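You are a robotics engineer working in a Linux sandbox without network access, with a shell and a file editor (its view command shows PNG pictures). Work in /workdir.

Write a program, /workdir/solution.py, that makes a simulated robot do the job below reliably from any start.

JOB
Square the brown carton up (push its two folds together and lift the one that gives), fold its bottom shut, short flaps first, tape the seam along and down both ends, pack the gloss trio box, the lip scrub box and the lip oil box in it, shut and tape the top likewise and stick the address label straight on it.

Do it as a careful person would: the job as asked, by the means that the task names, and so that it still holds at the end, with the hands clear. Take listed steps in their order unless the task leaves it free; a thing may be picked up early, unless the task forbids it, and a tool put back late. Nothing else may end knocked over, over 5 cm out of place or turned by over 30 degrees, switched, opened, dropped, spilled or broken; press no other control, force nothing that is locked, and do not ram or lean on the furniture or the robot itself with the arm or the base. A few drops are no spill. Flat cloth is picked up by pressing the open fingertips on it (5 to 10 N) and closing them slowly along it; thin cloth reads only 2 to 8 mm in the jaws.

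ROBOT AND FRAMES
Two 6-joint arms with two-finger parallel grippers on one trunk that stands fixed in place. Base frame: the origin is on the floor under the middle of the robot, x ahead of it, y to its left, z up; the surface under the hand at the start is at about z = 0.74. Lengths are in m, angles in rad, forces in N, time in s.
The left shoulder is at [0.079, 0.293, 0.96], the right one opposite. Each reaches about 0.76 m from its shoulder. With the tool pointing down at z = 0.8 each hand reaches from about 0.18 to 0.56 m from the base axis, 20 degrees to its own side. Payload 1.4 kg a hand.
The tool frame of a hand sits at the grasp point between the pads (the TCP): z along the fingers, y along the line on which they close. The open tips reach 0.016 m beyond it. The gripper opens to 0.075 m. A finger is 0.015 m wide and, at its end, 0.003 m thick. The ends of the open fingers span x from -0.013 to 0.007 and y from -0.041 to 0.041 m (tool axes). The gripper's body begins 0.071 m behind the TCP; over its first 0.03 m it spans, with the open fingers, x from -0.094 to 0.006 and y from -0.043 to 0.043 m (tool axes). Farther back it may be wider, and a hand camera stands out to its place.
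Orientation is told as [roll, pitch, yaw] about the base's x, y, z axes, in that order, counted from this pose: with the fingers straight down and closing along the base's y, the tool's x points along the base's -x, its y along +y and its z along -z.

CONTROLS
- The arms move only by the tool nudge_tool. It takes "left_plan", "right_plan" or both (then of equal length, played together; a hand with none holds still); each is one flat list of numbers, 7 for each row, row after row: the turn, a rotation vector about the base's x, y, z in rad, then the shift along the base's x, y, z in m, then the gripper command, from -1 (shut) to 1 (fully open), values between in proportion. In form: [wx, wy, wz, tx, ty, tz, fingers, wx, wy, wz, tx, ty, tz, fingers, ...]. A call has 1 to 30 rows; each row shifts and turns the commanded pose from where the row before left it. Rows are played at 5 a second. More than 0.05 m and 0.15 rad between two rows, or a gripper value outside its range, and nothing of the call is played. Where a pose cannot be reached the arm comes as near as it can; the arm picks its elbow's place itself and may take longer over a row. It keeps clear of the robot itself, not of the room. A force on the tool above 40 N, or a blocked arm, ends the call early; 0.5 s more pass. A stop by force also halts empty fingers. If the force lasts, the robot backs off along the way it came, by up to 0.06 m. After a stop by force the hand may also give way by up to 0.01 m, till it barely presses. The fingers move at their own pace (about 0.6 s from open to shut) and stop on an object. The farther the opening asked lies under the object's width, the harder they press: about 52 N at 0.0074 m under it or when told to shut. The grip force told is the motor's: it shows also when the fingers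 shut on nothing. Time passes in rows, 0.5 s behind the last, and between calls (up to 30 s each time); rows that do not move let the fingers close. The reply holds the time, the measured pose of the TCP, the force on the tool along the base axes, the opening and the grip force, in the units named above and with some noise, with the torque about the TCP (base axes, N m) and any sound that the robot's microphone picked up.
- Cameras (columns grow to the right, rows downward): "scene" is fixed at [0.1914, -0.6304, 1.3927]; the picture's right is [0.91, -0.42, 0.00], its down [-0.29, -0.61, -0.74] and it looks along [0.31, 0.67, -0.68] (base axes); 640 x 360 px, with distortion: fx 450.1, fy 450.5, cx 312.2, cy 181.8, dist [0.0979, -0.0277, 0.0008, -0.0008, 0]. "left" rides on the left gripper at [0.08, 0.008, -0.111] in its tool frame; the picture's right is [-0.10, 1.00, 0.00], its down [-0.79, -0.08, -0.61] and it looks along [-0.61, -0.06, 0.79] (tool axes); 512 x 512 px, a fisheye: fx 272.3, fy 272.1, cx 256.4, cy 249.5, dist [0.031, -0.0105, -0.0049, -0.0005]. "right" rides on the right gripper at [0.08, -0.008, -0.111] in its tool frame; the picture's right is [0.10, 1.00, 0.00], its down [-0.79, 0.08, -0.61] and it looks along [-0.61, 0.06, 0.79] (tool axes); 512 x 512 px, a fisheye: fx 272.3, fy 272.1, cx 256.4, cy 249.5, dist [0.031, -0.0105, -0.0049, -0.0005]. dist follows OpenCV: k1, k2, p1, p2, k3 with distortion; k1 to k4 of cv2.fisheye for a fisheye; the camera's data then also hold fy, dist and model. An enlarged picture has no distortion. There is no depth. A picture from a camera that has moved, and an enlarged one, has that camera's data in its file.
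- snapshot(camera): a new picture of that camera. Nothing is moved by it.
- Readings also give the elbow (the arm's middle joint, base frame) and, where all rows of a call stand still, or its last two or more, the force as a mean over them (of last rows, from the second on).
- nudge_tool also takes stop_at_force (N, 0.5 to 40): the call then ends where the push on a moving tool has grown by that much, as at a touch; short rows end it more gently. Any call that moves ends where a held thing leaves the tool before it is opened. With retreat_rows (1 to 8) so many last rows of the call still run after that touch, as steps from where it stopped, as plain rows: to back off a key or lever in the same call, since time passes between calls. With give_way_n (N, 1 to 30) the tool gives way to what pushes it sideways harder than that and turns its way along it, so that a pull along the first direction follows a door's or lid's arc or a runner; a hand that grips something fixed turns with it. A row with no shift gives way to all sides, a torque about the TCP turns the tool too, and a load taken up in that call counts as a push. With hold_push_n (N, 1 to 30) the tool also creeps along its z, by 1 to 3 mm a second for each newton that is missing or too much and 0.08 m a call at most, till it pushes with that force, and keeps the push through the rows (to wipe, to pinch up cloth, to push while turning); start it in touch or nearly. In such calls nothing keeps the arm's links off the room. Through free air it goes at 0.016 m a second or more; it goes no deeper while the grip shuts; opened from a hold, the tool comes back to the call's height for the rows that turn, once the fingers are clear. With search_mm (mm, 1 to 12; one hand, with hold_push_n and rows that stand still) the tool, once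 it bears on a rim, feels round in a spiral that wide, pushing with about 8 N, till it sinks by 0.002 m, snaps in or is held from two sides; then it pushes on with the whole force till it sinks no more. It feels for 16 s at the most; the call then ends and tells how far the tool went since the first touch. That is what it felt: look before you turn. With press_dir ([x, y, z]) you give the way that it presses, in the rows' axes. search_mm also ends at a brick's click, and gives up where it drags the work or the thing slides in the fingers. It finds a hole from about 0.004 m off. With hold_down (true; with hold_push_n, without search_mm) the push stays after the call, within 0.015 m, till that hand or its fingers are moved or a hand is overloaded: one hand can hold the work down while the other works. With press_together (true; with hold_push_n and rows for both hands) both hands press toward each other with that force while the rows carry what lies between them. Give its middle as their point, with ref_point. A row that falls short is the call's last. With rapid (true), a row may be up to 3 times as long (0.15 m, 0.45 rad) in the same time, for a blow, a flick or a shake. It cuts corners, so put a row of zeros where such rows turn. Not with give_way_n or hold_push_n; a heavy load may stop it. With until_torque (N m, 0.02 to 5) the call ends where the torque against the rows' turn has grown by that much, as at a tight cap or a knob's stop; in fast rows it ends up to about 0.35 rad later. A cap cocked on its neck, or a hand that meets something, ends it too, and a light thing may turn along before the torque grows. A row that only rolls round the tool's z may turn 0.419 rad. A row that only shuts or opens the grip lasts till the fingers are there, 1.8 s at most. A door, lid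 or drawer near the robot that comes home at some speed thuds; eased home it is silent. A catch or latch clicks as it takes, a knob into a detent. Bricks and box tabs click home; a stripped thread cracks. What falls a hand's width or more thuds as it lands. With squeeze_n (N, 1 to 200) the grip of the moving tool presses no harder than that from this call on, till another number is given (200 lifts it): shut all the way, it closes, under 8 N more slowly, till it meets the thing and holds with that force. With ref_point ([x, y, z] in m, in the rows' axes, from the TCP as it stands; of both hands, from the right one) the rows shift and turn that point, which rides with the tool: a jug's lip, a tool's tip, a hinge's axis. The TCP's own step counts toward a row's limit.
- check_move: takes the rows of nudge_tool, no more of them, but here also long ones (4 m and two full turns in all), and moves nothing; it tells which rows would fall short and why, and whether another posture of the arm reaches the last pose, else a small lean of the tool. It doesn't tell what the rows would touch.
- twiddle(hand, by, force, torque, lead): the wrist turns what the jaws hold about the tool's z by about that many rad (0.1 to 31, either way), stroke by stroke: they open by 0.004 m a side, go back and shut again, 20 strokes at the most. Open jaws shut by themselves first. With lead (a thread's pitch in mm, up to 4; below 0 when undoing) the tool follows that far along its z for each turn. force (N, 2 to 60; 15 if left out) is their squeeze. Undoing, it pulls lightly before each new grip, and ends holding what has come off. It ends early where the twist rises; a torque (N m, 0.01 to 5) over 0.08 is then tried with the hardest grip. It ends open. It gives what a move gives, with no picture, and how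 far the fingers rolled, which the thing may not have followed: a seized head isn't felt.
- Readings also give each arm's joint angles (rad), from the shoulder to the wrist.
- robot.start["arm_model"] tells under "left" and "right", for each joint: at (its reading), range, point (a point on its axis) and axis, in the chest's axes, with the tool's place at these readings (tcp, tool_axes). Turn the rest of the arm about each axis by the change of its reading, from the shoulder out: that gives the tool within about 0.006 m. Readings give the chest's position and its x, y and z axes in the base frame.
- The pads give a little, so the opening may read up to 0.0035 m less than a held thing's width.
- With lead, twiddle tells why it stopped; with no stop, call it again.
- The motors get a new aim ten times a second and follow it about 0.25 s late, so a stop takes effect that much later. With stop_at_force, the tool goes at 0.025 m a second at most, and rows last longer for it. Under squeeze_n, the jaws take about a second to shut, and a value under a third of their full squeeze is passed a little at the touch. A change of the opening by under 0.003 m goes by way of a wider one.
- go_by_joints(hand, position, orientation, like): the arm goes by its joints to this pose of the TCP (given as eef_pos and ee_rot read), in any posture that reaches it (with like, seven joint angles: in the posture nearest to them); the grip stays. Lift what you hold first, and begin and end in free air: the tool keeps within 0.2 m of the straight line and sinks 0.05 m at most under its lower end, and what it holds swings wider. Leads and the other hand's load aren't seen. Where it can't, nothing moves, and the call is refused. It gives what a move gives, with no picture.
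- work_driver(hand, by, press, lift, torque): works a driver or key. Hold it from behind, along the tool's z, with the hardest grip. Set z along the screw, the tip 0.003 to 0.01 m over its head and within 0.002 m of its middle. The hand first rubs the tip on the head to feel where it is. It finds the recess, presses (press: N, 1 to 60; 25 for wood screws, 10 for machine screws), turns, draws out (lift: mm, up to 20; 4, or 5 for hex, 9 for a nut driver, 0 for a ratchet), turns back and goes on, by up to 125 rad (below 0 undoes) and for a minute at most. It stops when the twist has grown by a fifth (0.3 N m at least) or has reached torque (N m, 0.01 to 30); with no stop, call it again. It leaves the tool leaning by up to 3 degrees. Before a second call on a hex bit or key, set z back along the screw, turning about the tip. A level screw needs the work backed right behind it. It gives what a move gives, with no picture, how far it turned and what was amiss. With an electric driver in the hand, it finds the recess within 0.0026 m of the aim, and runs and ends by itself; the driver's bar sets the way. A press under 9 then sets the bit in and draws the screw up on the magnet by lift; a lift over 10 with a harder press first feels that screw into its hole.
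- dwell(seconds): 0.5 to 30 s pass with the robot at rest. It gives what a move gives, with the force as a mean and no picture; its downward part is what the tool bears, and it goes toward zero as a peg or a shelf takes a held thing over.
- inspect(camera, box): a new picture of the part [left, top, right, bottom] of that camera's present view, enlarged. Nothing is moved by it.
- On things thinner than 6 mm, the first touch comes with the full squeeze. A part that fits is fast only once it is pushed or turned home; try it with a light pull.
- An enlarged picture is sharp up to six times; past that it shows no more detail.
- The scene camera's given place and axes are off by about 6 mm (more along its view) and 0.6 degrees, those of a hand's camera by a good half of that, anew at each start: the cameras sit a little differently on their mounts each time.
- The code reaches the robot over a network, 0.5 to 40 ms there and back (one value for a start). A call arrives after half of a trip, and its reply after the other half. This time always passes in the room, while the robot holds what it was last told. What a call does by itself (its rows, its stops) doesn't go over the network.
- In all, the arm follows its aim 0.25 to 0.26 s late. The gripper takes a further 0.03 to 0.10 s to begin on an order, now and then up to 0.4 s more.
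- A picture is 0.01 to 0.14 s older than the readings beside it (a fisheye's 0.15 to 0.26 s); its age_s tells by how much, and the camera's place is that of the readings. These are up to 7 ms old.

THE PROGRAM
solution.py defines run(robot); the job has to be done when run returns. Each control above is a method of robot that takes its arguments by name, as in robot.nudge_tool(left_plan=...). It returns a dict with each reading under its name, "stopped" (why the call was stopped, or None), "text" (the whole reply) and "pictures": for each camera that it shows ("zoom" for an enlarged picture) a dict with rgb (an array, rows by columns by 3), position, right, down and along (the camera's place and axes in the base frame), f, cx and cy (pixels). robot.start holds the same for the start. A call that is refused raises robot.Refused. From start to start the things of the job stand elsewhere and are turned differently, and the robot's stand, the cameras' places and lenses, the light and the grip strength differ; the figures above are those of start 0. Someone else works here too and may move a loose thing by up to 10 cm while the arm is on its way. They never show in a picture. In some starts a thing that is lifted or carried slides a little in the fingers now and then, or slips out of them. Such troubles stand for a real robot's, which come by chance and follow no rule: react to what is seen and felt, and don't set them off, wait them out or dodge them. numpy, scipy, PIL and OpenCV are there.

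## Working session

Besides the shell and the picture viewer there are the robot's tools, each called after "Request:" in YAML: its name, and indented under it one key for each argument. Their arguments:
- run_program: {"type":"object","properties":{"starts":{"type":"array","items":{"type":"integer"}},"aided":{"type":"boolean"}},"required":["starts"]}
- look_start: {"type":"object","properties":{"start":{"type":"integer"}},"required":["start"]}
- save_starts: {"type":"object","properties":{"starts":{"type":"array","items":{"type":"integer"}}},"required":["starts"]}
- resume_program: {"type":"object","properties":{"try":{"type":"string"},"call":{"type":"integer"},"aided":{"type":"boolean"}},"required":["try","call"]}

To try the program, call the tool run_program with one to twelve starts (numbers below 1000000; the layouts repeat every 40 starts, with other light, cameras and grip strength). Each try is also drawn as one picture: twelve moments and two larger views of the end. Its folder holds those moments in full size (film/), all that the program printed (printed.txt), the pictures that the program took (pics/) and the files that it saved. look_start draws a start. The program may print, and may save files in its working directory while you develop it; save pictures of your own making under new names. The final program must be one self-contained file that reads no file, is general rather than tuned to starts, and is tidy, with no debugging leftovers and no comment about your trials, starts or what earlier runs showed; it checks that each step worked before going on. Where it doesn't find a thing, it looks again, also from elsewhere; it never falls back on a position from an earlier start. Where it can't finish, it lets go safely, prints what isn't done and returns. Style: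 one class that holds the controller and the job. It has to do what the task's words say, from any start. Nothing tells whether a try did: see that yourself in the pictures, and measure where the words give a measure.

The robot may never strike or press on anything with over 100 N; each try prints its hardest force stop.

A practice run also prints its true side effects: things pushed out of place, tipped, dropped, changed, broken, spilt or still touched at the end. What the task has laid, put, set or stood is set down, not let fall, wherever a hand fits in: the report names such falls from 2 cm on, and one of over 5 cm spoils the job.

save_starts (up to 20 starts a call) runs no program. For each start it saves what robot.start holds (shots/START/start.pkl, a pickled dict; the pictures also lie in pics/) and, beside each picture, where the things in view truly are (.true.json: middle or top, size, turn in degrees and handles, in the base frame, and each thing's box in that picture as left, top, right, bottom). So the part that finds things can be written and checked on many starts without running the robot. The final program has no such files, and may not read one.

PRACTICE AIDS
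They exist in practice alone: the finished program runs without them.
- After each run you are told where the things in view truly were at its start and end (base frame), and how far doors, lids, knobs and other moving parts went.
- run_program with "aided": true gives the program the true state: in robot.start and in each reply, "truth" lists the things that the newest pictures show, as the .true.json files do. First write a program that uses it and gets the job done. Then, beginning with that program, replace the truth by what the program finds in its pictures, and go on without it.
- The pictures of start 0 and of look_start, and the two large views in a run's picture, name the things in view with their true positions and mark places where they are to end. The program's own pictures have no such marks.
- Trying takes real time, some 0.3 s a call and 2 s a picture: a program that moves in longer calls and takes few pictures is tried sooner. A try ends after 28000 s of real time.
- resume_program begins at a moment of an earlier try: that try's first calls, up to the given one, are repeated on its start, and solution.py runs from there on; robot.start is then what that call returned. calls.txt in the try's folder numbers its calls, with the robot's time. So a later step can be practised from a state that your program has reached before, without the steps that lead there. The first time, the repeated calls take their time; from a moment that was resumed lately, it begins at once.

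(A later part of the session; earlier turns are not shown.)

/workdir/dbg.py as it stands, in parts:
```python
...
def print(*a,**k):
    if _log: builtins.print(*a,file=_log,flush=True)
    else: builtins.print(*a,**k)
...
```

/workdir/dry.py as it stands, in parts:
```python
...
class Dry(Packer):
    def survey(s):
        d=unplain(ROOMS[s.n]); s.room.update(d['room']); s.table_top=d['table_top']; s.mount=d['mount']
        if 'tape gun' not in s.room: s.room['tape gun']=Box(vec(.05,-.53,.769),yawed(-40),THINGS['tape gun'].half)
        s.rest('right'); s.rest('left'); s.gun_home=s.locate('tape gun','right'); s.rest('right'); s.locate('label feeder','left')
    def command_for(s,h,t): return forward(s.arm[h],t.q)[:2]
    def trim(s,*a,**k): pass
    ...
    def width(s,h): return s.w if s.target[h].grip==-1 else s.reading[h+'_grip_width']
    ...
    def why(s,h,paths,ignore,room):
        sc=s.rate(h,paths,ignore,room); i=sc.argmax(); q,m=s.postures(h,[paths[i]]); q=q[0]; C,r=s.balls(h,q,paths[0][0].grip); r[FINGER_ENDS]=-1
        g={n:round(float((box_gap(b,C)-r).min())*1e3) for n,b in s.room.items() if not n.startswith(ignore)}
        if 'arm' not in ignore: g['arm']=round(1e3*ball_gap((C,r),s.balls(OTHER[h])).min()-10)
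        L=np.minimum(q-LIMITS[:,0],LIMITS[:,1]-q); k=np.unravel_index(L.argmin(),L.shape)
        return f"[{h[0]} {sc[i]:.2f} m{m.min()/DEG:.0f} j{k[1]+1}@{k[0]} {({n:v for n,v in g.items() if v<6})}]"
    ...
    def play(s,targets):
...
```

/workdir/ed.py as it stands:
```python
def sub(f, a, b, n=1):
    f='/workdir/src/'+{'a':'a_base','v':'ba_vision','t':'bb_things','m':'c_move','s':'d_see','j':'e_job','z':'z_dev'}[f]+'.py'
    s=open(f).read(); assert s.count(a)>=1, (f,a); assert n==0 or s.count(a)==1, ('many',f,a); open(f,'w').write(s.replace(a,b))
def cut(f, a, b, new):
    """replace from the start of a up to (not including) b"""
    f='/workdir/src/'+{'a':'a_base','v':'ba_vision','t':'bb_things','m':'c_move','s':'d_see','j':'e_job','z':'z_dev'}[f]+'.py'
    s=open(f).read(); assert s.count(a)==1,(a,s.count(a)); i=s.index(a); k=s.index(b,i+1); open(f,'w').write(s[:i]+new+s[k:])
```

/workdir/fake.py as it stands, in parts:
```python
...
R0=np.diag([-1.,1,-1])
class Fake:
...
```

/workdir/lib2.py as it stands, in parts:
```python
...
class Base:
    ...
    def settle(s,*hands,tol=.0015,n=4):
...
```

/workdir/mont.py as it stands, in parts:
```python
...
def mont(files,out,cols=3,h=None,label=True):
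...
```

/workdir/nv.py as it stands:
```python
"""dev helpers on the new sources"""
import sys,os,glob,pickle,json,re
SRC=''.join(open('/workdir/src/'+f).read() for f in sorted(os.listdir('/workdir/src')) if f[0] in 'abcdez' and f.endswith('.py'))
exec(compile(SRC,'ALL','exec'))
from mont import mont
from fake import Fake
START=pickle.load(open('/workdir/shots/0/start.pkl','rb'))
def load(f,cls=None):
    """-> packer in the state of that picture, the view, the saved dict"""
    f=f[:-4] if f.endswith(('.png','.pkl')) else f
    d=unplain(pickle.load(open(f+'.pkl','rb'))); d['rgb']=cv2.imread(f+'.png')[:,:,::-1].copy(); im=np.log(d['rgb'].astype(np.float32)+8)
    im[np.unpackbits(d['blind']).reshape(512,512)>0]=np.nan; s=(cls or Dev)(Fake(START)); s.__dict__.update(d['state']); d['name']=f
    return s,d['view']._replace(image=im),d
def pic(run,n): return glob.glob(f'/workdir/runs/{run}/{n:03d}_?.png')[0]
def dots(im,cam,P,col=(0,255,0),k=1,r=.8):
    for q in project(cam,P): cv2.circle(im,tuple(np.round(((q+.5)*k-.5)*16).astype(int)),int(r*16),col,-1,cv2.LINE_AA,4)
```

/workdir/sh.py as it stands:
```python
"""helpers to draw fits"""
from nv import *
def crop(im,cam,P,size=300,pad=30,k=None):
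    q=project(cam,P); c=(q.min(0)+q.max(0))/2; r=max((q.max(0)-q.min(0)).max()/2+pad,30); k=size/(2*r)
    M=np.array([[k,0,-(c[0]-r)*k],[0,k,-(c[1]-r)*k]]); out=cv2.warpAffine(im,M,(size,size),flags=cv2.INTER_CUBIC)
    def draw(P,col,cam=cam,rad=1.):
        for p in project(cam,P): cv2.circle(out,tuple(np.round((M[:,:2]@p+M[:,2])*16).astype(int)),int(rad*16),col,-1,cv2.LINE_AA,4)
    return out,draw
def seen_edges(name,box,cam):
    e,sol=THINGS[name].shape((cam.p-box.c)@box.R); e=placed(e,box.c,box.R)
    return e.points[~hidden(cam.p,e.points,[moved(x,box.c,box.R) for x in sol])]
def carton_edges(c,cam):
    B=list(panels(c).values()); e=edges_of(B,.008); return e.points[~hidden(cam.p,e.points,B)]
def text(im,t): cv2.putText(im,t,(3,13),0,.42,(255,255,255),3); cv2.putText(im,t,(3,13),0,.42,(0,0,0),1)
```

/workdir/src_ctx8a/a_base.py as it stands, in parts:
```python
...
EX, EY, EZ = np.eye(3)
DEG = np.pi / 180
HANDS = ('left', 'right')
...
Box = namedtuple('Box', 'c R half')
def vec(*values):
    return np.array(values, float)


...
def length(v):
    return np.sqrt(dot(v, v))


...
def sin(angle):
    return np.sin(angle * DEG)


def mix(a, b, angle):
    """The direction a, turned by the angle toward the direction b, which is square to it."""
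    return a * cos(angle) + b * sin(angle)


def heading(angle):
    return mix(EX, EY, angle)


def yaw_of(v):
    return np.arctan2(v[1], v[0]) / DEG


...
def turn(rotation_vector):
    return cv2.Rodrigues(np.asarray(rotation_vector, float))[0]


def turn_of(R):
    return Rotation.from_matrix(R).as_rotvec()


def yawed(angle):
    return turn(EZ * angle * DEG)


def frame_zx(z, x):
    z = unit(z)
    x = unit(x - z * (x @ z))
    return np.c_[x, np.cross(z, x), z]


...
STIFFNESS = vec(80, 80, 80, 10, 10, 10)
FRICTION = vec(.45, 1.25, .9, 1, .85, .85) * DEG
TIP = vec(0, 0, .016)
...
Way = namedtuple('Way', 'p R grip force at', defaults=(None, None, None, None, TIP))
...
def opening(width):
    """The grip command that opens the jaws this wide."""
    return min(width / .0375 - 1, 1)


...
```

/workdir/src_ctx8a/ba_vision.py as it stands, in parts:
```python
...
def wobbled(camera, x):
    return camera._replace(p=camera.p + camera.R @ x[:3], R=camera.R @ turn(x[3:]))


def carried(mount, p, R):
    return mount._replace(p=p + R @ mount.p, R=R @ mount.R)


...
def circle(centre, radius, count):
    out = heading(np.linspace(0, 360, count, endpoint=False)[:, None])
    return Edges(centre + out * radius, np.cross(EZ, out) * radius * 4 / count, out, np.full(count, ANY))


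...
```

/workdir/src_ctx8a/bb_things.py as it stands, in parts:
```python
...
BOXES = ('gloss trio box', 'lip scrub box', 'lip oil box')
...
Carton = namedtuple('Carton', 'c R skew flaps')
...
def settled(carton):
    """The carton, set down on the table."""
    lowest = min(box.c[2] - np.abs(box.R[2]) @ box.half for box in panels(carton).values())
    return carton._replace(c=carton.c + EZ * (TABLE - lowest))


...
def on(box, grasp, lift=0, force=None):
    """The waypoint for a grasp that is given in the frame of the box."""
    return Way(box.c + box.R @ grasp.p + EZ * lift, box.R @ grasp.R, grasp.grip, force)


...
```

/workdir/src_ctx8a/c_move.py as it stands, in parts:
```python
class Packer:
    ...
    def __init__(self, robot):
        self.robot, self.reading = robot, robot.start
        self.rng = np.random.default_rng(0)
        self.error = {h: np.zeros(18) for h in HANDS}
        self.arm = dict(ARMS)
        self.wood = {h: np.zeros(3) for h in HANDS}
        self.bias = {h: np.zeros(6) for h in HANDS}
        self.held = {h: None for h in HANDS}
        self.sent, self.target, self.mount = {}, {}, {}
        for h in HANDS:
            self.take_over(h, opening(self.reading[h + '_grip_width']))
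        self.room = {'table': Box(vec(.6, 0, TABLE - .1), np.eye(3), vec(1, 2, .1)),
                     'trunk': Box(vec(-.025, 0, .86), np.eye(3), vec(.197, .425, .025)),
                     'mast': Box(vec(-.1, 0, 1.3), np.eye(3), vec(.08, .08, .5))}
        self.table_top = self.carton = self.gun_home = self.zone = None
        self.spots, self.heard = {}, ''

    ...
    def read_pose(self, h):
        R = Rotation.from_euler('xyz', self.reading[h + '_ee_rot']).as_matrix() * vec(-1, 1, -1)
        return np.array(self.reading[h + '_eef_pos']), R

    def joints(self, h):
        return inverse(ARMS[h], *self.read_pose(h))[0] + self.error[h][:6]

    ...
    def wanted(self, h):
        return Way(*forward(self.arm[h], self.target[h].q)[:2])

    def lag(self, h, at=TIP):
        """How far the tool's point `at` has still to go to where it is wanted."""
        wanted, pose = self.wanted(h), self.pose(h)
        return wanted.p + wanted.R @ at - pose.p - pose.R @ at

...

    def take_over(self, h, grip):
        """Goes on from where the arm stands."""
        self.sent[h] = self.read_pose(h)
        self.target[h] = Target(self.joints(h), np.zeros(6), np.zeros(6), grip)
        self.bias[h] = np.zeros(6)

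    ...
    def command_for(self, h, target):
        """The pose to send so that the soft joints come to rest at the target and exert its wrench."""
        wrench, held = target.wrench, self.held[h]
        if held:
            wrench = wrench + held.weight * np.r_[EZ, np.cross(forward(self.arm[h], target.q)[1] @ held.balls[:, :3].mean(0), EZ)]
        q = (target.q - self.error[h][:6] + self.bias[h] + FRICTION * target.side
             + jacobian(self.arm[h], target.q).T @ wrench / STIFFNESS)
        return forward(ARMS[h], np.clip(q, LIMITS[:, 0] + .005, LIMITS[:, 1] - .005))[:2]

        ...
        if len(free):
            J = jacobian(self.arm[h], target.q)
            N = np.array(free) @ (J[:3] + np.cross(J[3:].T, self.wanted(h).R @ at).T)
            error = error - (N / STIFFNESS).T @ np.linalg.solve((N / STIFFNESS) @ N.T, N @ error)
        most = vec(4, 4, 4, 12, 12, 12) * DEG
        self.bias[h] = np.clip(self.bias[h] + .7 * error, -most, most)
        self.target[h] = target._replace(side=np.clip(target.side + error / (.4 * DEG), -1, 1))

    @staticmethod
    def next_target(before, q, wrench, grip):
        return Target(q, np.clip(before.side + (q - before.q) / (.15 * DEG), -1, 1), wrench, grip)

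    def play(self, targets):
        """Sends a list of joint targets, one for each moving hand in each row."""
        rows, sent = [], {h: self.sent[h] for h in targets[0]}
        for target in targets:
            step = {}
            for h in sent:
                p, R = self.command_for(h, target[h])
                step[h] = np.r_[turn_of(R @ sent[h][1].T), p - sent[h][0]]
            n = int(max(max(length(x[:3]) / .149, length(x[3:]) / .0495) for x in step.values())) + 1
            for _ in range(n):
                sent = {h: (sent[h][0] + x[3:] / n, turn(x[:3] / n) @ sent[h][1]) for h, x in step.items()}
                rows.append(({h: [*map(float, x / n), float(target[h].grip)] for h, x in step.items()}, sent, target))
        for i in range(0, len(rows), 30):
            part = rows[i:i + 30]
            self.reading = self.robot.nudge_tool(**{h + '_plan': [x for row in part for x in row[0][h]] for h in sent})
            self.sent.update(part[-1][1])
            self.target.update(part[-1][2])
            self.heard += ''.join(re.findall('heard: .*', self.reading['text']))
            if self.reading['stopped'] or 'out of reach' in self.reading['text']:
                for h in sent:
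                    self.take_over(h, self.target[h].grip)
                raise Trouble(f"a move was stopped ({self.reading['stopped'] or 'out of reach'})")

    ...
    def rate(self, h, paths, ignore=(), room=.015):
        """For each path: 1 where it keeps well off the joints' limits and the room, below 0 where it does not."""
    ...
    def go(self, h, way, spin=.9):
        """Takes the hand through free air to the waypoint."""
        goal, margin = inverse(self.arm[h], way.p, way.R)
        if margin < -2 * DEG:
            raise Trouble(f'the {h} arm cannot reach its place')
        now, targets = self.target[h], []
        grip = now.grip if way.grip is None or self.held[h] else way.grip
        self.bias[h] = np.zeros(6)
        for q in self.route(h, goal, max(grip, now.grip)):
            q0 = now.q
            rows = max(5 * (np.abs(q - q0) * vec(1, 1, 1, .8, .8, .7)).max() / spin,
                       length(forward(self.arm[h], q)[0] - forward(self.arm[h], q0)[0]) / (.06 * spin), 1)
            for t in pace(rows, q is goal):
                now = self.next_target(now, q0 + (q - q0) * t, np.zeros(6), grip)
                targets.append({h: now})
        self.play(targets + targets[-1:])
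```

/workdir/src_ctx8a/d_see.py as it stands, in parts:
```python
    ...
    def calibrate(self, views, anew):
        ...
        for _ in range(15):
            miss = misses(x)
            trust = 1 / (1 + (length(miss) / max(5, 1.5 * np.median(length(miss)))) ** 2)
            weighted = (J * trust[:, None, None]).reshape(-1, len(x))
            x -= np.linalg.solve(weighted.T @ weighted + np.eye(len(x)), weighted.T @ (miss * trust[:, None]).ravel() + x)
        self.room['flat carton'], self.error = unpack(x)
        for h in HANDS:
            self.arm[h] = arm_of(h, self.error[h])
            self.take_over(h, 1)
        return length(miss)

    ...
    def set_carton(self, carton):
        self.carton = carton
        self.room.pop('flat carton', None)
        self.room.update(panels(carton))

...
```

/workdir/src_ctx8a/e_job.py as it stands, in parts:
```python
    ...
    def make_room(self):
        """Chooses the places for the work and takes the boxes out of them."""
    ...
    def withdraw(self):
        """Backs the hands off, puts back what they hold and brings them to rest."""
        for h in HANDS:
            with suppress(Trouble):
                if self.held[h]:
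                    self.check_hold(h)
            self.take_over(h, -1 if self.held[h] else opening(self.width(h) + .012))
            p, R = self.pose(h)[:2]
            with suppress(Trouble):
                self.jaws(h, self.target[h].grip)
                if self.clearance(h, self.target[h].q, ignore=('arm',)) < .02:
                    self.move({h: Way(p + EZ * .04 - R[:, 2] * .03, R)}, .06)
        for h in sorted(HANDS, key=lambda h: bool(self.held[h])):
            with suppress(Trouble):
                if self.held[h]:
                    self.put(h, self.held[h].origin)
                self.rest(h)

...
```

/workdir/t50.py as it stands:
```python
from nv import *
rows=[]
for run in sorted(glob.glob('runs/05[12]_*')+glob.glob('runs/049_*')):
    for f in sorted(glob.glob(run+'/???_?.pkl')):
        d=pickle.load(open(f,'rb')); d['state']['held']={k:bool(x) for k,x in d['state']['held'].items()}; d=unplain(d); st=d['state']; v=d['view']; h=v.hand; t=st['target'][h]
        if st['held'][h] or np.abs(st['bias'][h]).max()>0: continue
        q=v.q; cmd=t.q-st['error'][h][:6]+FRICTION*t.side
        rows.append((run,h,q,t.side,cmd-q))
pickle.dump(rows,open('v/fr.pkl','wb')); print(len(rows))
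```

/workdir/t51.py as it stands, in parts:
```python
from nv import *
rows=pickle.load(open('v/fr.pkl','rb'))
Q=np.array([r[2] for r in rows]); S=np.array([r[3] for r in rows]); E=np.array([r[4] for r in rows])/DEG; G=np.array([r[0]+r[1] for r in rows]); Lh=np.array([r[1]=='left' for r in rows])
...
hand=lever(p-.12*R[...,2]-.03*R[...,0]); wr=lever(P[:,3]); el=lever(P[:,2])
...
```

```bash
cd /workdir; sed -i '/^import matplotlib/,$d' t51.py; cat >> t51.py <<'E'
im=np.full((520,1500,3),255,np.uint8)
for j in range(6):
    g=hand[:,j]+(wr[:,j]*.9 if j in(1,2) else 0)+(el[:,j]*.9 if j==1 else 0)
    for r,x in enumerate((g if j else Q[:,0],Q[:,j]/DEG)):
        lo,hi=x.min(),x.max(); cv2.rectangle(im,(j*250,r*260),(j*250+249,r*260+259),(0,0,0))
        for e in range(-4,5): cv2.line(im,(j*250,r*260+130-e*25),(j*250+249,r*260+130-e*25),(220,220,220) if e else (0,0,0))
        for a,e,s in zip(x,E[:,j],S[:,j]): cv2.circle(im,(int(j*250+5+240*(a-lo)/(hi-lo)),int(r*260+130-np.clip(e,-5,5)*25)),1,(0,0,255) if s>.99 else (255,0,0) if s<-.99 else (0,160,0),-1)
        cv2.putText(im,f'j{j+1} {lo:.2f}..{hi:.2f}',(j*250+3,r*260+12),0,.4,(0,0,0))
cv2.imwrite('v/m.png',im)
E
python3 t51.py >/dev/null
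```

```text
(no output)
```

View /workdir/v/m.png

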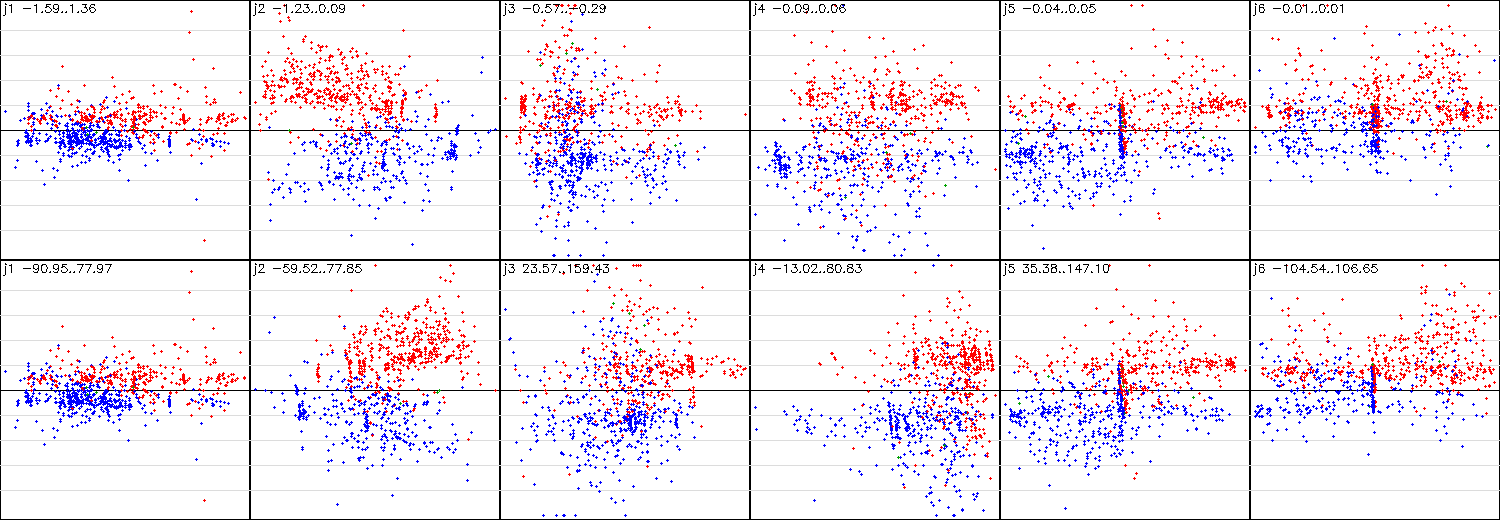

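```bash
cd /workdir; sed -i "s/rows.append((run,h,q,t.side,cmd-q))/rows.append((run,h,q,t.side,cmd-q,int(f[-9:-6])))/" t50.py; python3 t50.py; sed -i "s/^rows=pickle.load(open('v\/fr.pkl','rb'))/rows=[r for r in pickle.load(open('v\/fr.pkl','rb')) if r[5]<=24]/" t51.py; python3 t51.py
```

```text
866
1 334 now rms 0.17 coef [0.4193 0.     0.     0.0059] rms 0.16 per-arm rms 0.15 spread [0.0692 0.    ] g rms 0.00
2 333 now rms 0.58 coef [ 0.5653  1.2232  0.2616 -0.09  ] rms 0.42 per-arm rms 0.36 spread [0.1198 0.2272] g rms 0.73
3 335 now rms 0.61 coef [ 0.7381  0.525  -0.1548 -0.2384] rms 0.58 per-arm rms 0.49 spread [0.1912 0.5007] g rms 0.48
4 336 now rms 0.50 coef [1.0452 3.7774 1.3184 0.0821] rms 0.44 per-arm rms 0.37 spread [0.234  3.2648] g rms 0.04
5 326 now rms 0.54 coef [ 0.3045 19.8262 -0.0664  0.0245] rms 0.41 per-arm rms 0.39 spread [0.106  2.6745] g rms 0.03
6 335 now rms 0.51 coef [ 0.4023 30.8178  3.0844  0.1248] rms 0.39 per-arm rms 0.38 spread [0.1    9.8464] g rms 0.01
```

View /workdir/v/m.png

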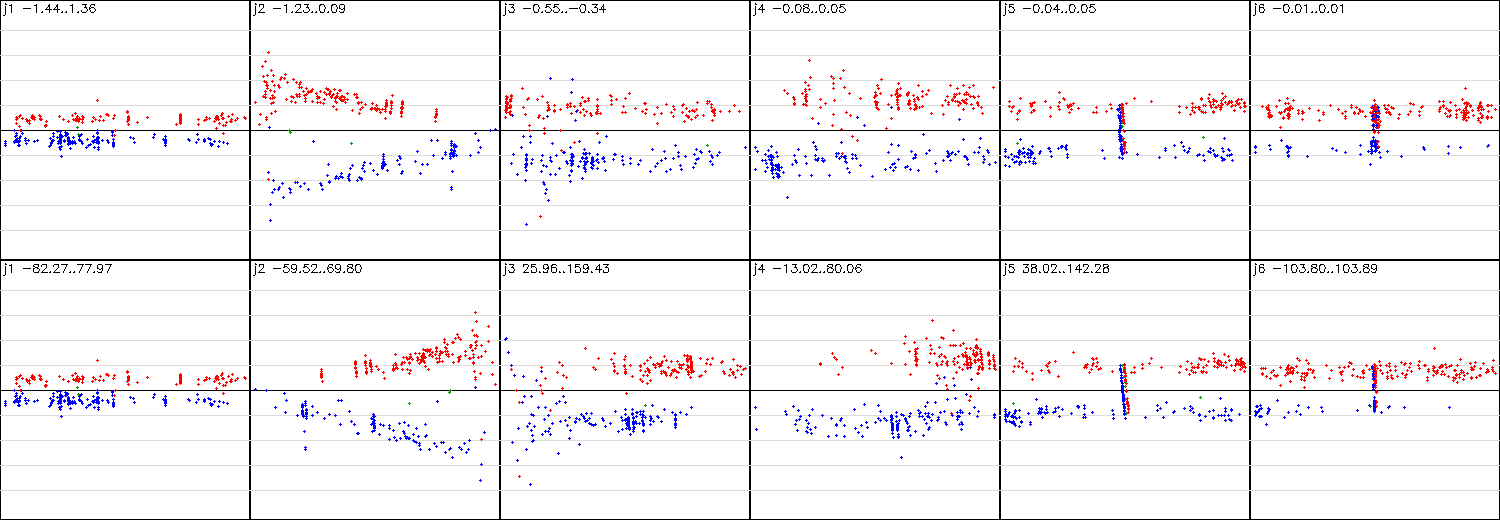

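```bash
cd /workdir; sed -n '/^402 /,$p' runs/052_start62/moves.txt | sed 's/<logged:[0-9]*//; s/ [rlb]w=[0-9]*//g; s/ [rl][bt]f=[0-9]*//g' | cut -c1-150 | grep -v "^[0-9]* t[0-9]* roll_on" | sed 's/ *roller aim//' | tr '\n' '|' | cut -c1-2500; echo; grep -A22 "STOP see_carton" runs/052_start62/log.txt | cut -c1-300 | tail -12; python3 - <<'E'
from sh import *
ims=[]
for run in ('052_start42','052_start45','052_start62'):
  for f in sorted(glob.glob(f'runs/{run}/???_r.pkl')):
    d=pickle.load(open(f,'rb'))
    if not d['where'].startswith('tape:1721'): continue
    s,v,d=load(f); im=d['rgb'][:,:,::-1].copy(); g=s.held['right'].grasp
    cam=carried(wobbled(v.mount,s.error['right'][6:12]),g.p,g.R)
    dots(im,cam,seen_edges('tape gun',Box(0*EZ,np.eye(3),0),cam)); text(im,f); ims.append(im)
mont(ims,'v/m.png',3)
E
```

```text
402 t864 hold_long_flaps:1652<lay_tape:1684 l:318,-10,932 lag16,-11,9 F-3,2,23 w48 q-56,13,105,35,66,-34 bbf=90 fbf=90 ftf=6 btf=-5| -165,-45,72 at -165,-39 side 1| -150,-45,72 at -154,-36 side -2| -138,-45,72 at -142,-37 side -1| -126,-45,72 at -133,-40 side 0| -133,-35,72 at -135,-22 side -7| -133,-25,72 at -135,-15 side -6| -133,-15,72 at -135,-5 side -4| -133,-5,72 at -130,2 side -2| -133,10,72 at -146,23 side -3| -129,20,72 at -139,28 side -3| -118,18,72 at -118,14 side -2| -107,12,75 at -104,8 side 2| -92,12,75 at -81,9 side 6| -72,12,76 at -68,10 side 3| -50,12,78 at -47,10 side 2| -27,12,78 at -24,10 side 2|419 t891 hold_beside_seam:1661<lay_tape:1695 l:306,-14,967 lag-2,0,3 F1,1,-3 w49 q-59,8,104,37,63,-37 fbf=90 bbf=90 ftf=3|420 t896 hold_beside_seam:1665<lay_tape:1695 l:443,15,970 lag1,0,-1 F-1,0,0 w0 q-27,39,59,64,110,-37 bbf=90 fbf=90|421 t899 hold_beside_seam:1668<lay_tape:1695 l:439,19,933 lag5,-5,7 F5,-1,14 w0 q-26,39,67,58,110,-36 bbf=90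 fbf=90| -2,12,71 at -2,11 side 1| 23,12,62 at 27,12 side 1| 43,12,54 at 47,13 side -1| 63,12,47 at 68,13 side 1| 83,12,42 at 86,13 side 1| 92,13,40 at 92,13 side 0| 98,13,40 at 97,12 side -1| 104,13,40 at 106,11 side -1| 110,13,40 at 112,6 side 2| 116,13,40 at 119,6 side 2| 122,13,40 at 123,8 side 0| 128,13,40 at 129,8 side 2| 134,13,40 at 135,9 side 1| 140,13,40 at 142,10 side 0| 146,13,40 at 147,11 side 1| 152,13,40 at 152,9 side 2|438 t920 withdraw:1841<work:1865 l:442,17,935 lag-2,3,-3 F2,-1,10 w12 q-26,39,67,57,110,-36 bbf=90 fbf=90|439 t923 withdraw:1843<work:1865 l:437,43,964 lag1,-12,36 F-8,2,-2 w12 q-25,39,58,70,107,-33 bbf=90 fbf=90|440 t924 withdraw:1841<work:1865 r:139,40,1109 lag-2,-6,-31 F2,-2,-6 w22 q97,-30,141,-14,124,-45 bbf=90 fbf=90|441 t926 withdraw:1843<work:1865 r:125,16,1163 lag-2,-8,-40 F2,1,-6 w22 q103,-35,133,-4,131,-45 bbf=90 fbf=90|442 t929 rest:932<withdraw:1848 l:317,292,973 lag2,-17,37 F4,-1,1 w75 q-5,-7,112,60,84,0 bbf=90 fbf=90|444 t940 put:1242<withdraw:1847 r:420,-606,867 lag-5,-2,-42 F-4,6,-5 w22 q-50,45,70,65,77,108 bbf=90 fbf=90|445 t942 set_down:1230<put:1243 r:427,-624,831 lag-14,17,-46 F1,0,-1 w22 q-51,45,80,48,77,106 bbf=90 fbf=90|446 t946 see_carton:1152<see_carton:1992 l:369,77,991 lag0,-19,40 F-4,3,-2 w75 q-34,11,92,55,101,32 bbf=90 fbf=90|450 t953 rest:932<tape:1717 l:319,291,973 lag0,-16,37 F4,-2,2 w75 q-6,-7,112,60,84,0 bbf=90 fbf=90|

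right_force: [0.4, -0.5, -4.6]
right_moment: [-0.21, 0.04, 0.01]
right_grip_width: 0.0218
right_grasp_force: 58.0
right_joint angles: [-0.88, 0.792, 0.0, 0.34, 1.395, 1.52, 1.58]
right_elbow: [0.1925, -0.4593, 1.1431]

{'right': ['-51,44,83,42,77,103', '-52,32,67,46,83,89', '-43,22,68,49,82,73', '-25,12,85,53,75,54', '-5,3,98,58,64,49', '6,-2,104,61,58,54']} {'left': '-34,11,92,55,101,32', 'right': '-50,45,21,77,89,90'}
Traceback (most recent call last):
  File "solution.py", line 2028, in run
    try: s.work()
         ~~~~~~^^
```

View /workdir/v/m.png

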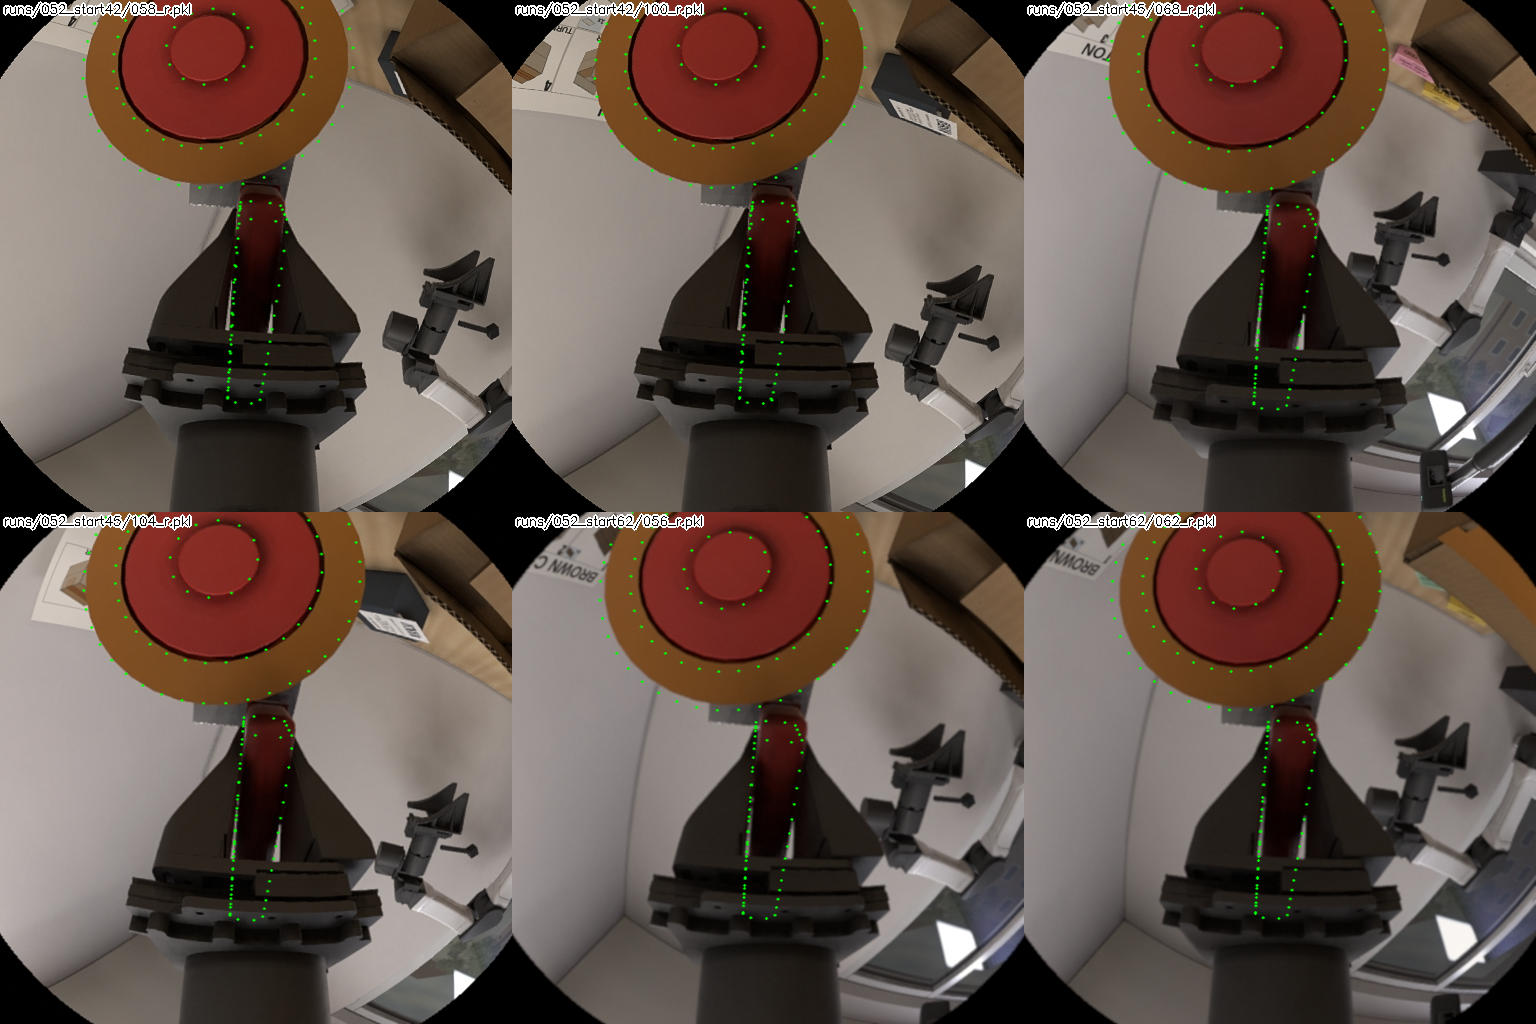

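```bash
cd /workdir
python3 - <<'E'
from ed import *
sub('a',"FRICTION = vec(.45, 1.25, .9, 1, .85, .85) * DEG","FRICTION = vec(.42, 1.05, 1, 1.15, .9, .78) * DEG")
sub('m',"""        self.sent, self.target, self.mount = {}, {}, {}
        for h in HANDS:
            self.take_over(h, opening(self.reading[h + '_grip_width']))
""","""        self.sent = {h: self.read_pose(h) for h in HANDS}
        self.target, self.mount = {}, {}
        for h in HANDS:
            self.stay(h, opening(self.width(h)))
""")
sub('m','''    def take_over(self, h, grip):
        """Goes on from where the arm stands."""
        self.sent[h] = self.read_pose(h)
''','''    def stay(self, h, grip):
        """Makes the posture in which the arm stands its target."""
''')
sub('m',"""        q = (target.q - self.error[h][:6] + self.bias[h] + FRICTION * target.side
""","""        friction = FRICTION * vec(1, 1 + 1.05 * max(np.sin(target.q[1]), -.3), 1, 1, 1, 1)
        q = (target.q - self.error[h][:6] + self.bias[h] + friction * target.side
""")
sub('m',"""    @staticmethod
    def next_target""",'''    def settle(self, *hands):
        """Trims the arms till they stand where they are wanted."""
        for _ in range(4):
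            off = [h for h in hands if length(self.lag(h)) > .004]
            for h in off:
                self.trim(h)
            if off:
                self.play([{h: self.target[h] for h in off}] * 2)

    @staticmethod
    def next_target''')
sub('m',"""                    self.take_over(h, self.target[h].grip)
""","""                    self.sent[h] = self.read_pose(h)
                    self.stay(h, self.target[h].grip)
""")
sub('m',"""        self.play(targets + targets[-1:])
""",'''        self.play(targets + targets[-1:])
        if not self.held[h]:
            self.reconcile(h)

    def reconcile(self, h):
        """Draws the record of the commanded pose, which rows only add to, toward the pose that the free arm bears out."""
        (p, R), (p0, R0) = self.command_for(h, self.target[h]._replace(q=self.joints(h))), self.sent[h]
        self.sent[h] = p0 + .2 * (p - p0), turn(.2 * turn_of(R @ R0.T)) @ R0

    def arrive(self, h, way, spin=.9):
        self.go(h, way, spin)
        self.settle(h)
''')
sub('s',"self.take_over(h, 1)","self.stay(h, 1)")
sub('j',"self.take_over(h, -1 if","self.stay(h, -1 if")
E
grep -n "self.trim\|self.go(" src/e_job.py | cut -c1-130; cat dry.py; cat fake.py
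```

```text
23:            self.go(h, on(box, grasp, .07))
32:        self.trim(h)
34:        self.trim(h)
59:        self.trim(h)
64:        self.trim(h)
72:        self.go(h, on(goal, self.held[h].grasp, .06), .6)
80:            self.go(h, finger_on(h, box, holds[h], .035))
81:            self.trim(h)
86:                self.trim(h, [EZ])
209:        self.go('left', left(left_lean, .015, .04))
210:        self.go('right', right(start, right_lean, .018, .04))
212:            self.trim(h)
278:            self.go(h, paths[h][0])
281:                self.trim(h)
320:            self.go(h, on(start, grasp, .04))
321:            self.trim(h)
326:            self.trim(h, [EZ])
370:        self.go('right', push('right', Rs['right'], 0, .025))
371:        self.go('left', back('left', Rs['left'], .025))
373:            self.trim(h)
405:            self.go(h, push(h, chosen[h], 30, .02))
406:            self.trim(h)
479:        self.go('left', tip(p + EZ * .075, R, 1))
480:        self.trim('left')
495:        self.go('left', poke(p + EZ * .03, R, -EZ))
496:        self.trim('left')
509:        self.trim('right', [] if push is None else [unit(push)], way.at)
549:        self.go('right', self.gun_way(-.18, -.03, 72), .6)
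550:        self.trim('right')
583:        self.go('left', ways[0], .6)
585:        self.trim('left')
589:        self.trim('left')
614:        self.go('left', pinch(R, .04))
615:        self.trim('left')
618:        self.trim('left')
624:        self.trim('left')
627:            self.trim('left', [] if lift else [EZ])
636:        self.go('right', shifted(dab(.01, 0)[0], EZ * .02))
637:        self.trim('right')
"""dry run without physics: python3 dry.py layouts... ; env FIRST/LAST"""
from nv import *
ROOMS=pickle.load(open('/workdir/v/rooms.pkl','rb'))
class Dry(Packer):
    def survey(s):
        d=unplain(ROOMS[s.n]); s.room.update(d['room']); s.table_top=d['table_top']; s.mount=d['mount']
        if 'tape gun' not in s.room: s.room['tape gun']=Box(vec(.05,-.53,.769),yawed(-40),THINGS['tape gun'].half)
        s.rest('right'); s.rest('left'); s.gun_home=s.locate('tape gun','right'); s.rest('right'); s.locate('label feeder','left')
    def command_for(s,h,t): return forward(s.arm[h],t.q)[:2]
    def trim(s,*a,**k): pass
    def snap(s,h): pass
    def recognize(s,name,views): return 0
    def is_packed(s,name):
        c,R,_,_=s.carton; s.look('left',(c+square_grid(20,.005)*(1,.7,0)@R.T)[::8,::8].reshape(-1,3),(0,25)); return True
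    def see_carton(s,*a,**k):
        points=np.vstack([corners(box) for box in panels(s.carton).values()])
        for h in HANDS: s.look(h,points,(25,65),['carton'])
    def pick(s,h,name,grasps,*g): s.w=2*(HANDLE if name=='tape gun' else THINGS[name]).half[1]; print('   pick',name,I(s.room[name].c[:2]*1e3),I(yaw_of(s.room[name].R[:,0]))) if V else 0; super().pick(h,name,grasps,*g)
    def put(s,h,goal): print('    put',I(goal.c[:2]*1e3),I(yaw_of(goal.R[:,0]))) if V else 0; super().put(h,goal)
    def slide(s,name,goal,holds,force):
        box=s.room[name]; P=np.array([corners(between(box,goal,t)) for t in np.linspace(0,1,12)]); P=np.linspace(P[:,:,None],P[:,None],9)
        gaps={n:round(box_gap(b,P).min()*1e3) for n,b in s.room.items() if n not in(name,'table')}
        print('   slide',name,I(box.c[:2]*1e3),I(yaw_of(box.R[:,0])),'->',I(goal.c[:2]*1e3),[I(x[0][:2]*100)+f'/{x[1]}/{x[2]}' for x in holds.values()],{n:g for n,g in gaps.items() if g<12}); super().slide(name,goal,holds,force)
    def width(s,h): return s.w if s.target[h].grip==-1 else s.reading[h+'_grip_width']
    def roll_on(s,hold,along,over,pitch,*a):
        r=super().roll_on(hold,along,over,pitch,*a); s.heard+='snap'*(pitch==48)
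        return (.1255,over-.02) if along>.117 and over>0 else r
    def choose(s,h,options,path_of,ignore=(),room=.015):
        sc=s.rate(h,[path_of(o) for o in options],ignore,room).max()
        if sc<.35: print('      choose',caller(),round(sc,2),s.why(h,[path_of(o) for o in options],ignore,room))
        return super().choose(h,options,path_of,ignore,room)
    def choose_pair(s,options,path_of,ignore=(),room=.015):
        sc,r=super().rate_pair(options,path_of,ignore,room)
        if sc<-.1: print('      PAIR',caller(),round(sc,2),*[s.why(h,[path_of(h,o) for o in options[h]],ignore+('arm',),room) for h in HANDS])
        r=super().choose_pair(options,path_of,ignore,room); P={h:[path_of(h,r[h])] for h in HANDS}
        sc=[s.rate(h,P[h],ignore+('arm',),room)[0] for h in HANDS]; g=ball_gap(*[s.balls(h,s.postures(h,P[h])[0][0],P[h][0][0].grip) for h in HANDS]).min()
        if min(sc)<.35 or g<.008: print('      pair',caller(),I(vec(*sc)*100),'gap',round(g*1e3))
        return r
    def why(s,h,paths,ignore,room):
        sc=s.rate(h,paths,ignore,room); i=sc.argmax(); q,m=s.postures(h,[paths[i]]); q=q[0]; C,r=s.balls(h,q,paths[0][0].grip); r[FINGER_ENDS]=-1
        g={n:round(float((box_gap(b,C)-r).min())*1e3) for n,b in s.room.items() if not n.startswith(ignore)}
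        if 'arm' not in ignore: g['arm']=round(1e3*ball_gap((C,r),s.balls(OTHER[h])).min()-10)
        L=np.minimum(q-LIMITS[:,0],LIMITS[:,1]-q); k=np.unravel_index(L.argmin(),L.shape)
        return f"[{h[0]} {sc[i]:.2f} m{m.min()/DEG:.0f} j{k[1]+1}@{k[0]} {({n:v for n,v in g.items() if v<6})}]"
    def rate_pair(s,*a):
        r=super().rate_pair(*a)
        if caller().startswith('roll'): s.rolls=getattr(s,'rolls',[])+[r]
        return r
    def roll(s,*a):
        s.rolls=[]
        try: super().roll(*a)
        finally:
            r=max(s.rolls,key=lambda r:r[0])
            if r[0]<.25 or len(s.rolls)>3: print('      roll',round(r[0],2),len(s.rolls),*r[1].values())
    def play(s,targets):
        for h in targets[0]:
            Q=np.array([x[h].q for x in targets]); C,r=s.balls(h,Q,targets[-1][h].grip); r[FINGER_ENDS]=-1; o=OTHER[h]
            bad={n:round(float((box_gap(b,C)-r).min())*1e3) for n,b in s.room.items()}
            bad['arm']=round(1e3*ball_gap((C,r),s.balls(o,np.array([x[o].q for x in targets]),targets[-1][o].grip) if o in targets[0] else s.balls(o)).min())
            m=np.minimum(Q-LIMITS[:,0],LIMITS[:,1]-Q).min(0)/DEG; free=sys._getframe(1).f_code.co_name=='go'; who=caller()
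            bad={n:v for n,v in bad.items() if v<-3 and (free or not (n.startswith('carton') or s.held[h] and n=='table' or n in BOXES+('tape gun',) and who.startswith(('pick','set_down','put','pack'))))}
            if (bad or m.min()<3) and (who,h) not in s.told: s.told.add((who,h)); print('      !',who,h,bad,'j',m.argmin()+1,round(m.min()))
        super().play(targets)
    def work(s):
        for x in s.steps():
            if not s.attempt(*x): return
    def attempt(s,name,step):
        t=s.reading['time_s']; t0=time.time()
        try: step()
        except Trouble as e: print('  TROUBLE',name,e,[f'{x.name}:{x.lineno}' for x in traceback.extract_tb(e.__traceback__)[1:]]); return False
        if V: print(' ',name,round(s.reading['time_s']-t),'s',round(time.time()-t0),'cpu')
        if name=='make room': print('   spots',{k[:5]:I(v.c[:2]*100) for k,v in s.spots.items()})
        return True
V=os.environ.get('V')
for n in map(int,sys.argv[1:]):
    print('== layout',n); s=Dry(Fake(pickle.load(open(f'shots/{n}/start.pkl','rb')))); s.n=n; s.w=0; s.told=set(); s.work(); print('   sim',round(s.reading['time_s']),'calls',s.robot.n)
import numpy as np
from scipy.spatial.transform import Rotation as Rot
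R0=np.diag([-1.,1,-1])
class Fake:
    class Refused(Exception): pass
    def __init__(s,st): s.start=st; s.st=dict(st); s.st.update(text='',stopped=None); s.n=0
    def nudge_tool(s,left_plan=None,right_plan=None,**k):
        s.st=dict(s.st); s.n+=1
        for h,pl in (('left',left_plan),('right',right_plan)):
            if pl is None: continue
            rows=np.reshape(pl,(-1,7)); assert len(rows)<=30 and np.linalg.norm(rows[:,:3],axis=1).max()<=.15 and np.linalg.norm(rows[:,3:6],axis=1).max()<=.05 and np.abs(rows[:,6]).max()<=1
            p=np.array(s.st[h+'_eef_pos']); R=Rot.from_euler('xyz',s.st[h+'_ee_rot']).as_matrix()@R0
            for r in rows: R=Rot.from_rotvec(r[:3]).as_matrix()@R; p=p+r[3:6]
            s.st[h+'_eef_pos']=list(p); s.st[h+'_ee_rot']=list(Rot.from_matrix(R@R0).as_euler('xyz')); s.st[h+'_grip_width']=max((rows[-1,6]+1)*.0375,0)
        s.st['time_s']+=len(rows)*.2+.5
        return s.st
    def dwell(s,seconds): s.st=dict(s.st); s.st['time_s']+=seconds; return s.st
    def snapshot(s,camera): return s.st
    def inspect(s,camera,box): return s.st
```

```bash
cd /workdir; cat > t52.py <<'E'
import sys; sys.argv=sys.argv[:1]
exec(open('dry.py').read())
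s=Dry(Fake(pickle.load(open(f'shots/5/start.pkl','rb')))); s.n=5; s.w=0; s.told=set(); s.survey(); s.park=lambda n:0; s.make_room()
for n in BOXES: del s.room[n]
for c,yw in (((.40,-.015),-108),((.427,-.008),-97),((.405,-.04),-96),((.38,-.05),-100)):
  before=settled(Carton(vec(*c,0),np.c_[heading(yw),-EZ,heading(yw+90)],0,np.zeros((2,4)))); s.set_carton(before)
  def state(yaw,share,spot):
    axis=before.R[:,0]
    return settled(before._replace(c=before.c+(spot-before.c)*share,R=yawed((yaw-yaw_of(axis))*share)@turn(-axis*90*share*DEG)@before.R))
  for h in HANDS:
   for k in (-1,1):
    def path(o):
        pitch,yaw,spot=o
        g=Way(vec(k*.1118,-.035,-.1145),frame_zx(mix(EY,EZ,pitch),mix(EZ,-EY,pitch)),-.2)
        b=g._replace(p=g.p-EZ*.04)
        return [on(before,b)]+[on(state(yaw,t,vec(*spot,0)),g,.005) for t in np.linspace(0,1,5)]+[on(state(yaw,1,vec(*spot,0)),b)]
    O=list(product((30,40,50,60),range(-190,30,15),((.39,-.01),(.42,-.04),(.42,-.1))))
    sc=s.rate(h,[path(o) for o in O],('carton','arm')); i=np.argsort(-sc)[:5]
    print(c,h,k,[(O[j][:2],O[j][2][1],round(sc[j],2)) for j in i], s.why(h,[path(o) for o in O],('carton','arm'),.015))
E
python3 t52.py 2>&1 | sed 's/np.float64//g'
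```

```text
Traceback (most recent call last):
  File "/workdir/t52.py", line 3, in <module>
    s=Dry(Fake(pickle.load(open(f'shots/5/start.pkl','rb')))); s.n=5; s.w=0; s.told=set(); s.survey(); s.park=lambda n:0; s.make_room()
  File "ALL", line 672, in __init__
  File "<string>", line 24, in width
KeyError: 'left'
```

```bash
cd /workdir; sed -i "s/return s.w if s.target\[h\].grip==-1/return s.w if h in s.target and s.target[h].grip==-1/; s/    def trim(s,\*a,\*\*k): pass/    def trim(s,*a,**k): pass\n    def reconcile(s,h): pass\n    def see_gun_in_hand(s): pass/" dry.py; python3 t52.py 2>&1 | sed 's/np.float64//g'
```

```text
Traceback (most recent call last):
  File "/workdir/t52.py", line 3, in <module>
    s=Dry(Fake(pickle.load(open(f'shots/5/start.pkl','rb')))); s.n=5; s.w=0; s.told=set(); s.survey(); s.park=lambda n:0; s.make_room()
                                                                                           ~~~~~~~~^^
  File "<string>", line 6, in survey
KeyError: 5
```

```bash
cd /workdir; sed -i 's#shots/5/#shots/1/#; s/s.n=5/s.n=1/' t52.py; python3 t52.py 2>&1 | sed 's/np.float64//g'
```

```text
(0.4, -0.015) left -1 [((30, -190), -0.01, (-1.0)), ((30, -190), -0.04, (-1.0)), ((30, -190), -0.1, (-1.0)), ((30, -175), -0.01, (-1.0)), ((30, -175), -0.04, (-1.0))] [l -1.00 m-158 j4@6 {'trunk': -10}]
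(0.4, -0.015) left 1 [((30, -190), -0.01, (-1.0)), ((30, -190), -0.04, (-1.0)), ((30, -190), -0.1, (-1.0)), ((30, -175), -0.01, (-1.0)), ((30, -175), -0.04, (-1.0))] [l -1.00 m-94 j4@6 {'trunk': -22}]
(0.4, -0.015) right -1 [((30, 5), -0.01, (-1.0)), ((30, -10), -0.1, (-1.0)), ((30, -10), -0.04, (-1.0)), ((30, 20), -0.1, (-1.0)), ((30, 20), -0.04, (-1.0))] [r -1.00 m-124 j4@6 {'trunk': -10}]
(0.4, -0.015) right 1 [((60, -145), -0.01, (-0.12)), ((50, -160), -0.1, (-0.13)), ((60, -190), -0.04, (-0.14)), ((60, -190), -0.01, (-0.22)), ((50, -145), -0.01, (-0.29))] [r -0.12 m-2 j4@6 {'trunk': -50}]
(0.427, -0.008) left -1 [((30, -190), -0.01, (-1.0)), ((30, -190), -0.04, (-1.0)), ((30, -190), -0.1, (-1.0)), ((30, -175), -0.01, (-1.0)), ((30, -175), -0.04, (-1.0))] [l -1.00 m-158 j6@2 {'trunk': -10}]
(0.427, -0.008) left 1 [((30, -190), -0.01, (-1.0)), ((30, -190), -0.04, (-1.0)), ((30, -190), -0.1, (-1.0)), ((30, -175), -0.01, (-1.0)), ((30, -175), -0.04, (-1.0))] [l -1.00 m-94 j4@6 {'trunk': -22}]
(0.427, -0.008) right -1 [((30, 5), -0.01, (-1.0)), ((30, -10), -0.1, (-1.0)), ((30, -10), -0.04, (-1.0)), ((30, 20), -0.1, (-1.0)), ((30, 20), -0.04, (-1.0))] [r -1.00 m-124 j4@6 {'trunk': -10}]
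(0.427, -0.008) right 1 [((40, -160), -0.04, (-0.01)), ((60, -190), -0.01, (-0.08)), ((60, -145), -0.01, (-0.12)), ((50, -160), -0.1, (-0.13)), ((30, -160), -0.04, (-0.15))] [r -0.01 m-0 j4@4 {'trunk': -39}]
(0.405, -0.04) left -1 [((40, 20), -0.04, (-0.61)), ((40, 20), -0.1, (-0.61)), ((40, -10), -0.04, (-0.61)), ((40, -10), -0.1, (-0.61)), ((40, -25), -0.1, (-0.61))] [l -0.61 m-12 j6@1 {'trunk': -36}]
(0.405, -0.04) left 1 [((30, -190), -0.01, (-1.0)), ((30, -190), -0.04, (-1.0)), ((30, -190), -0.1, (-1.0)), ((30, -175), -0.01, (-1.0)), ((30, -175), -0.04, (-1.0))] [l -1.00 m-94 j4@6 {'trunk': -22}]
(0.405, -0.04) right -1 [((30, 5), -0.01, (-1.0)), ((30, -10), -0.1, (-1.0)), ((30, -10), -0.04, (-1.0)), ((30, 20), -0.1, (-1.0)), ((30, 20), -0.04, (-1.0))] [r -1.00 m-124 j4@6 {'trunk': -22}]
(0.405, -0.04) right 1 [((40, -160), -0.04, (-0.01)), ((60, -145), -0.01, (-0.12)), ((50, -160), -0.1, (-0.13)), ((30, -160), -0.04, (-0.16)), ((50, -145), -0.01, (-0.29))] [r -0.01 m-0 j4@4 {'trunk': -40}]
(0.38, -0.05) left -1 [((40, 20), -0.04, (-0.68)), ((40, 20), -0.1, (-0.68)), ((40, -10), -0.04, (-0.68)), ((40, -10), -0.1, (-0.68)), ((40, -25), -0.1, (-0.68))] [l -0.68 m-14 j6@1 {'trunk': -40}]
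(0.38, -0.05) left 1 [((30, -190), -0.01, (-1.0)), ((30, -190), -0.04, (-1.0)), ((30, -190), -0.1, (-1.0)), ((30, -175), -0.01, (-1.0)), ((30, -175), -0.04, (-1.0))] [l -1.00 m-94 j4@6 {'trunk': -22}]
(0.38, -0.05) right -1 [((30, 5), -0.01, (-1.0)), ((30, -10), -0.1, (-1.0)), ((30, -10), -0.04, (-1.0)), ((30, 20), -0.1, (-1.0)), ((30, 20), -0.04, (-1.0))] [r -1.00 m-124 j4@6 {'trunk': -22}]
(0.38, -0.05) right 1 [((30, -160), -0.04, (-0.08)), ((60, -145), -0.01, (-0.12)), ((50, -160), -0.1, (-0.13)), ((50, -145), -0.01, (-0.29)), ((40, -160), -0.1, (-0.37))] [r -0.08 m-2 j4@4 {'trunk': -22}]
```

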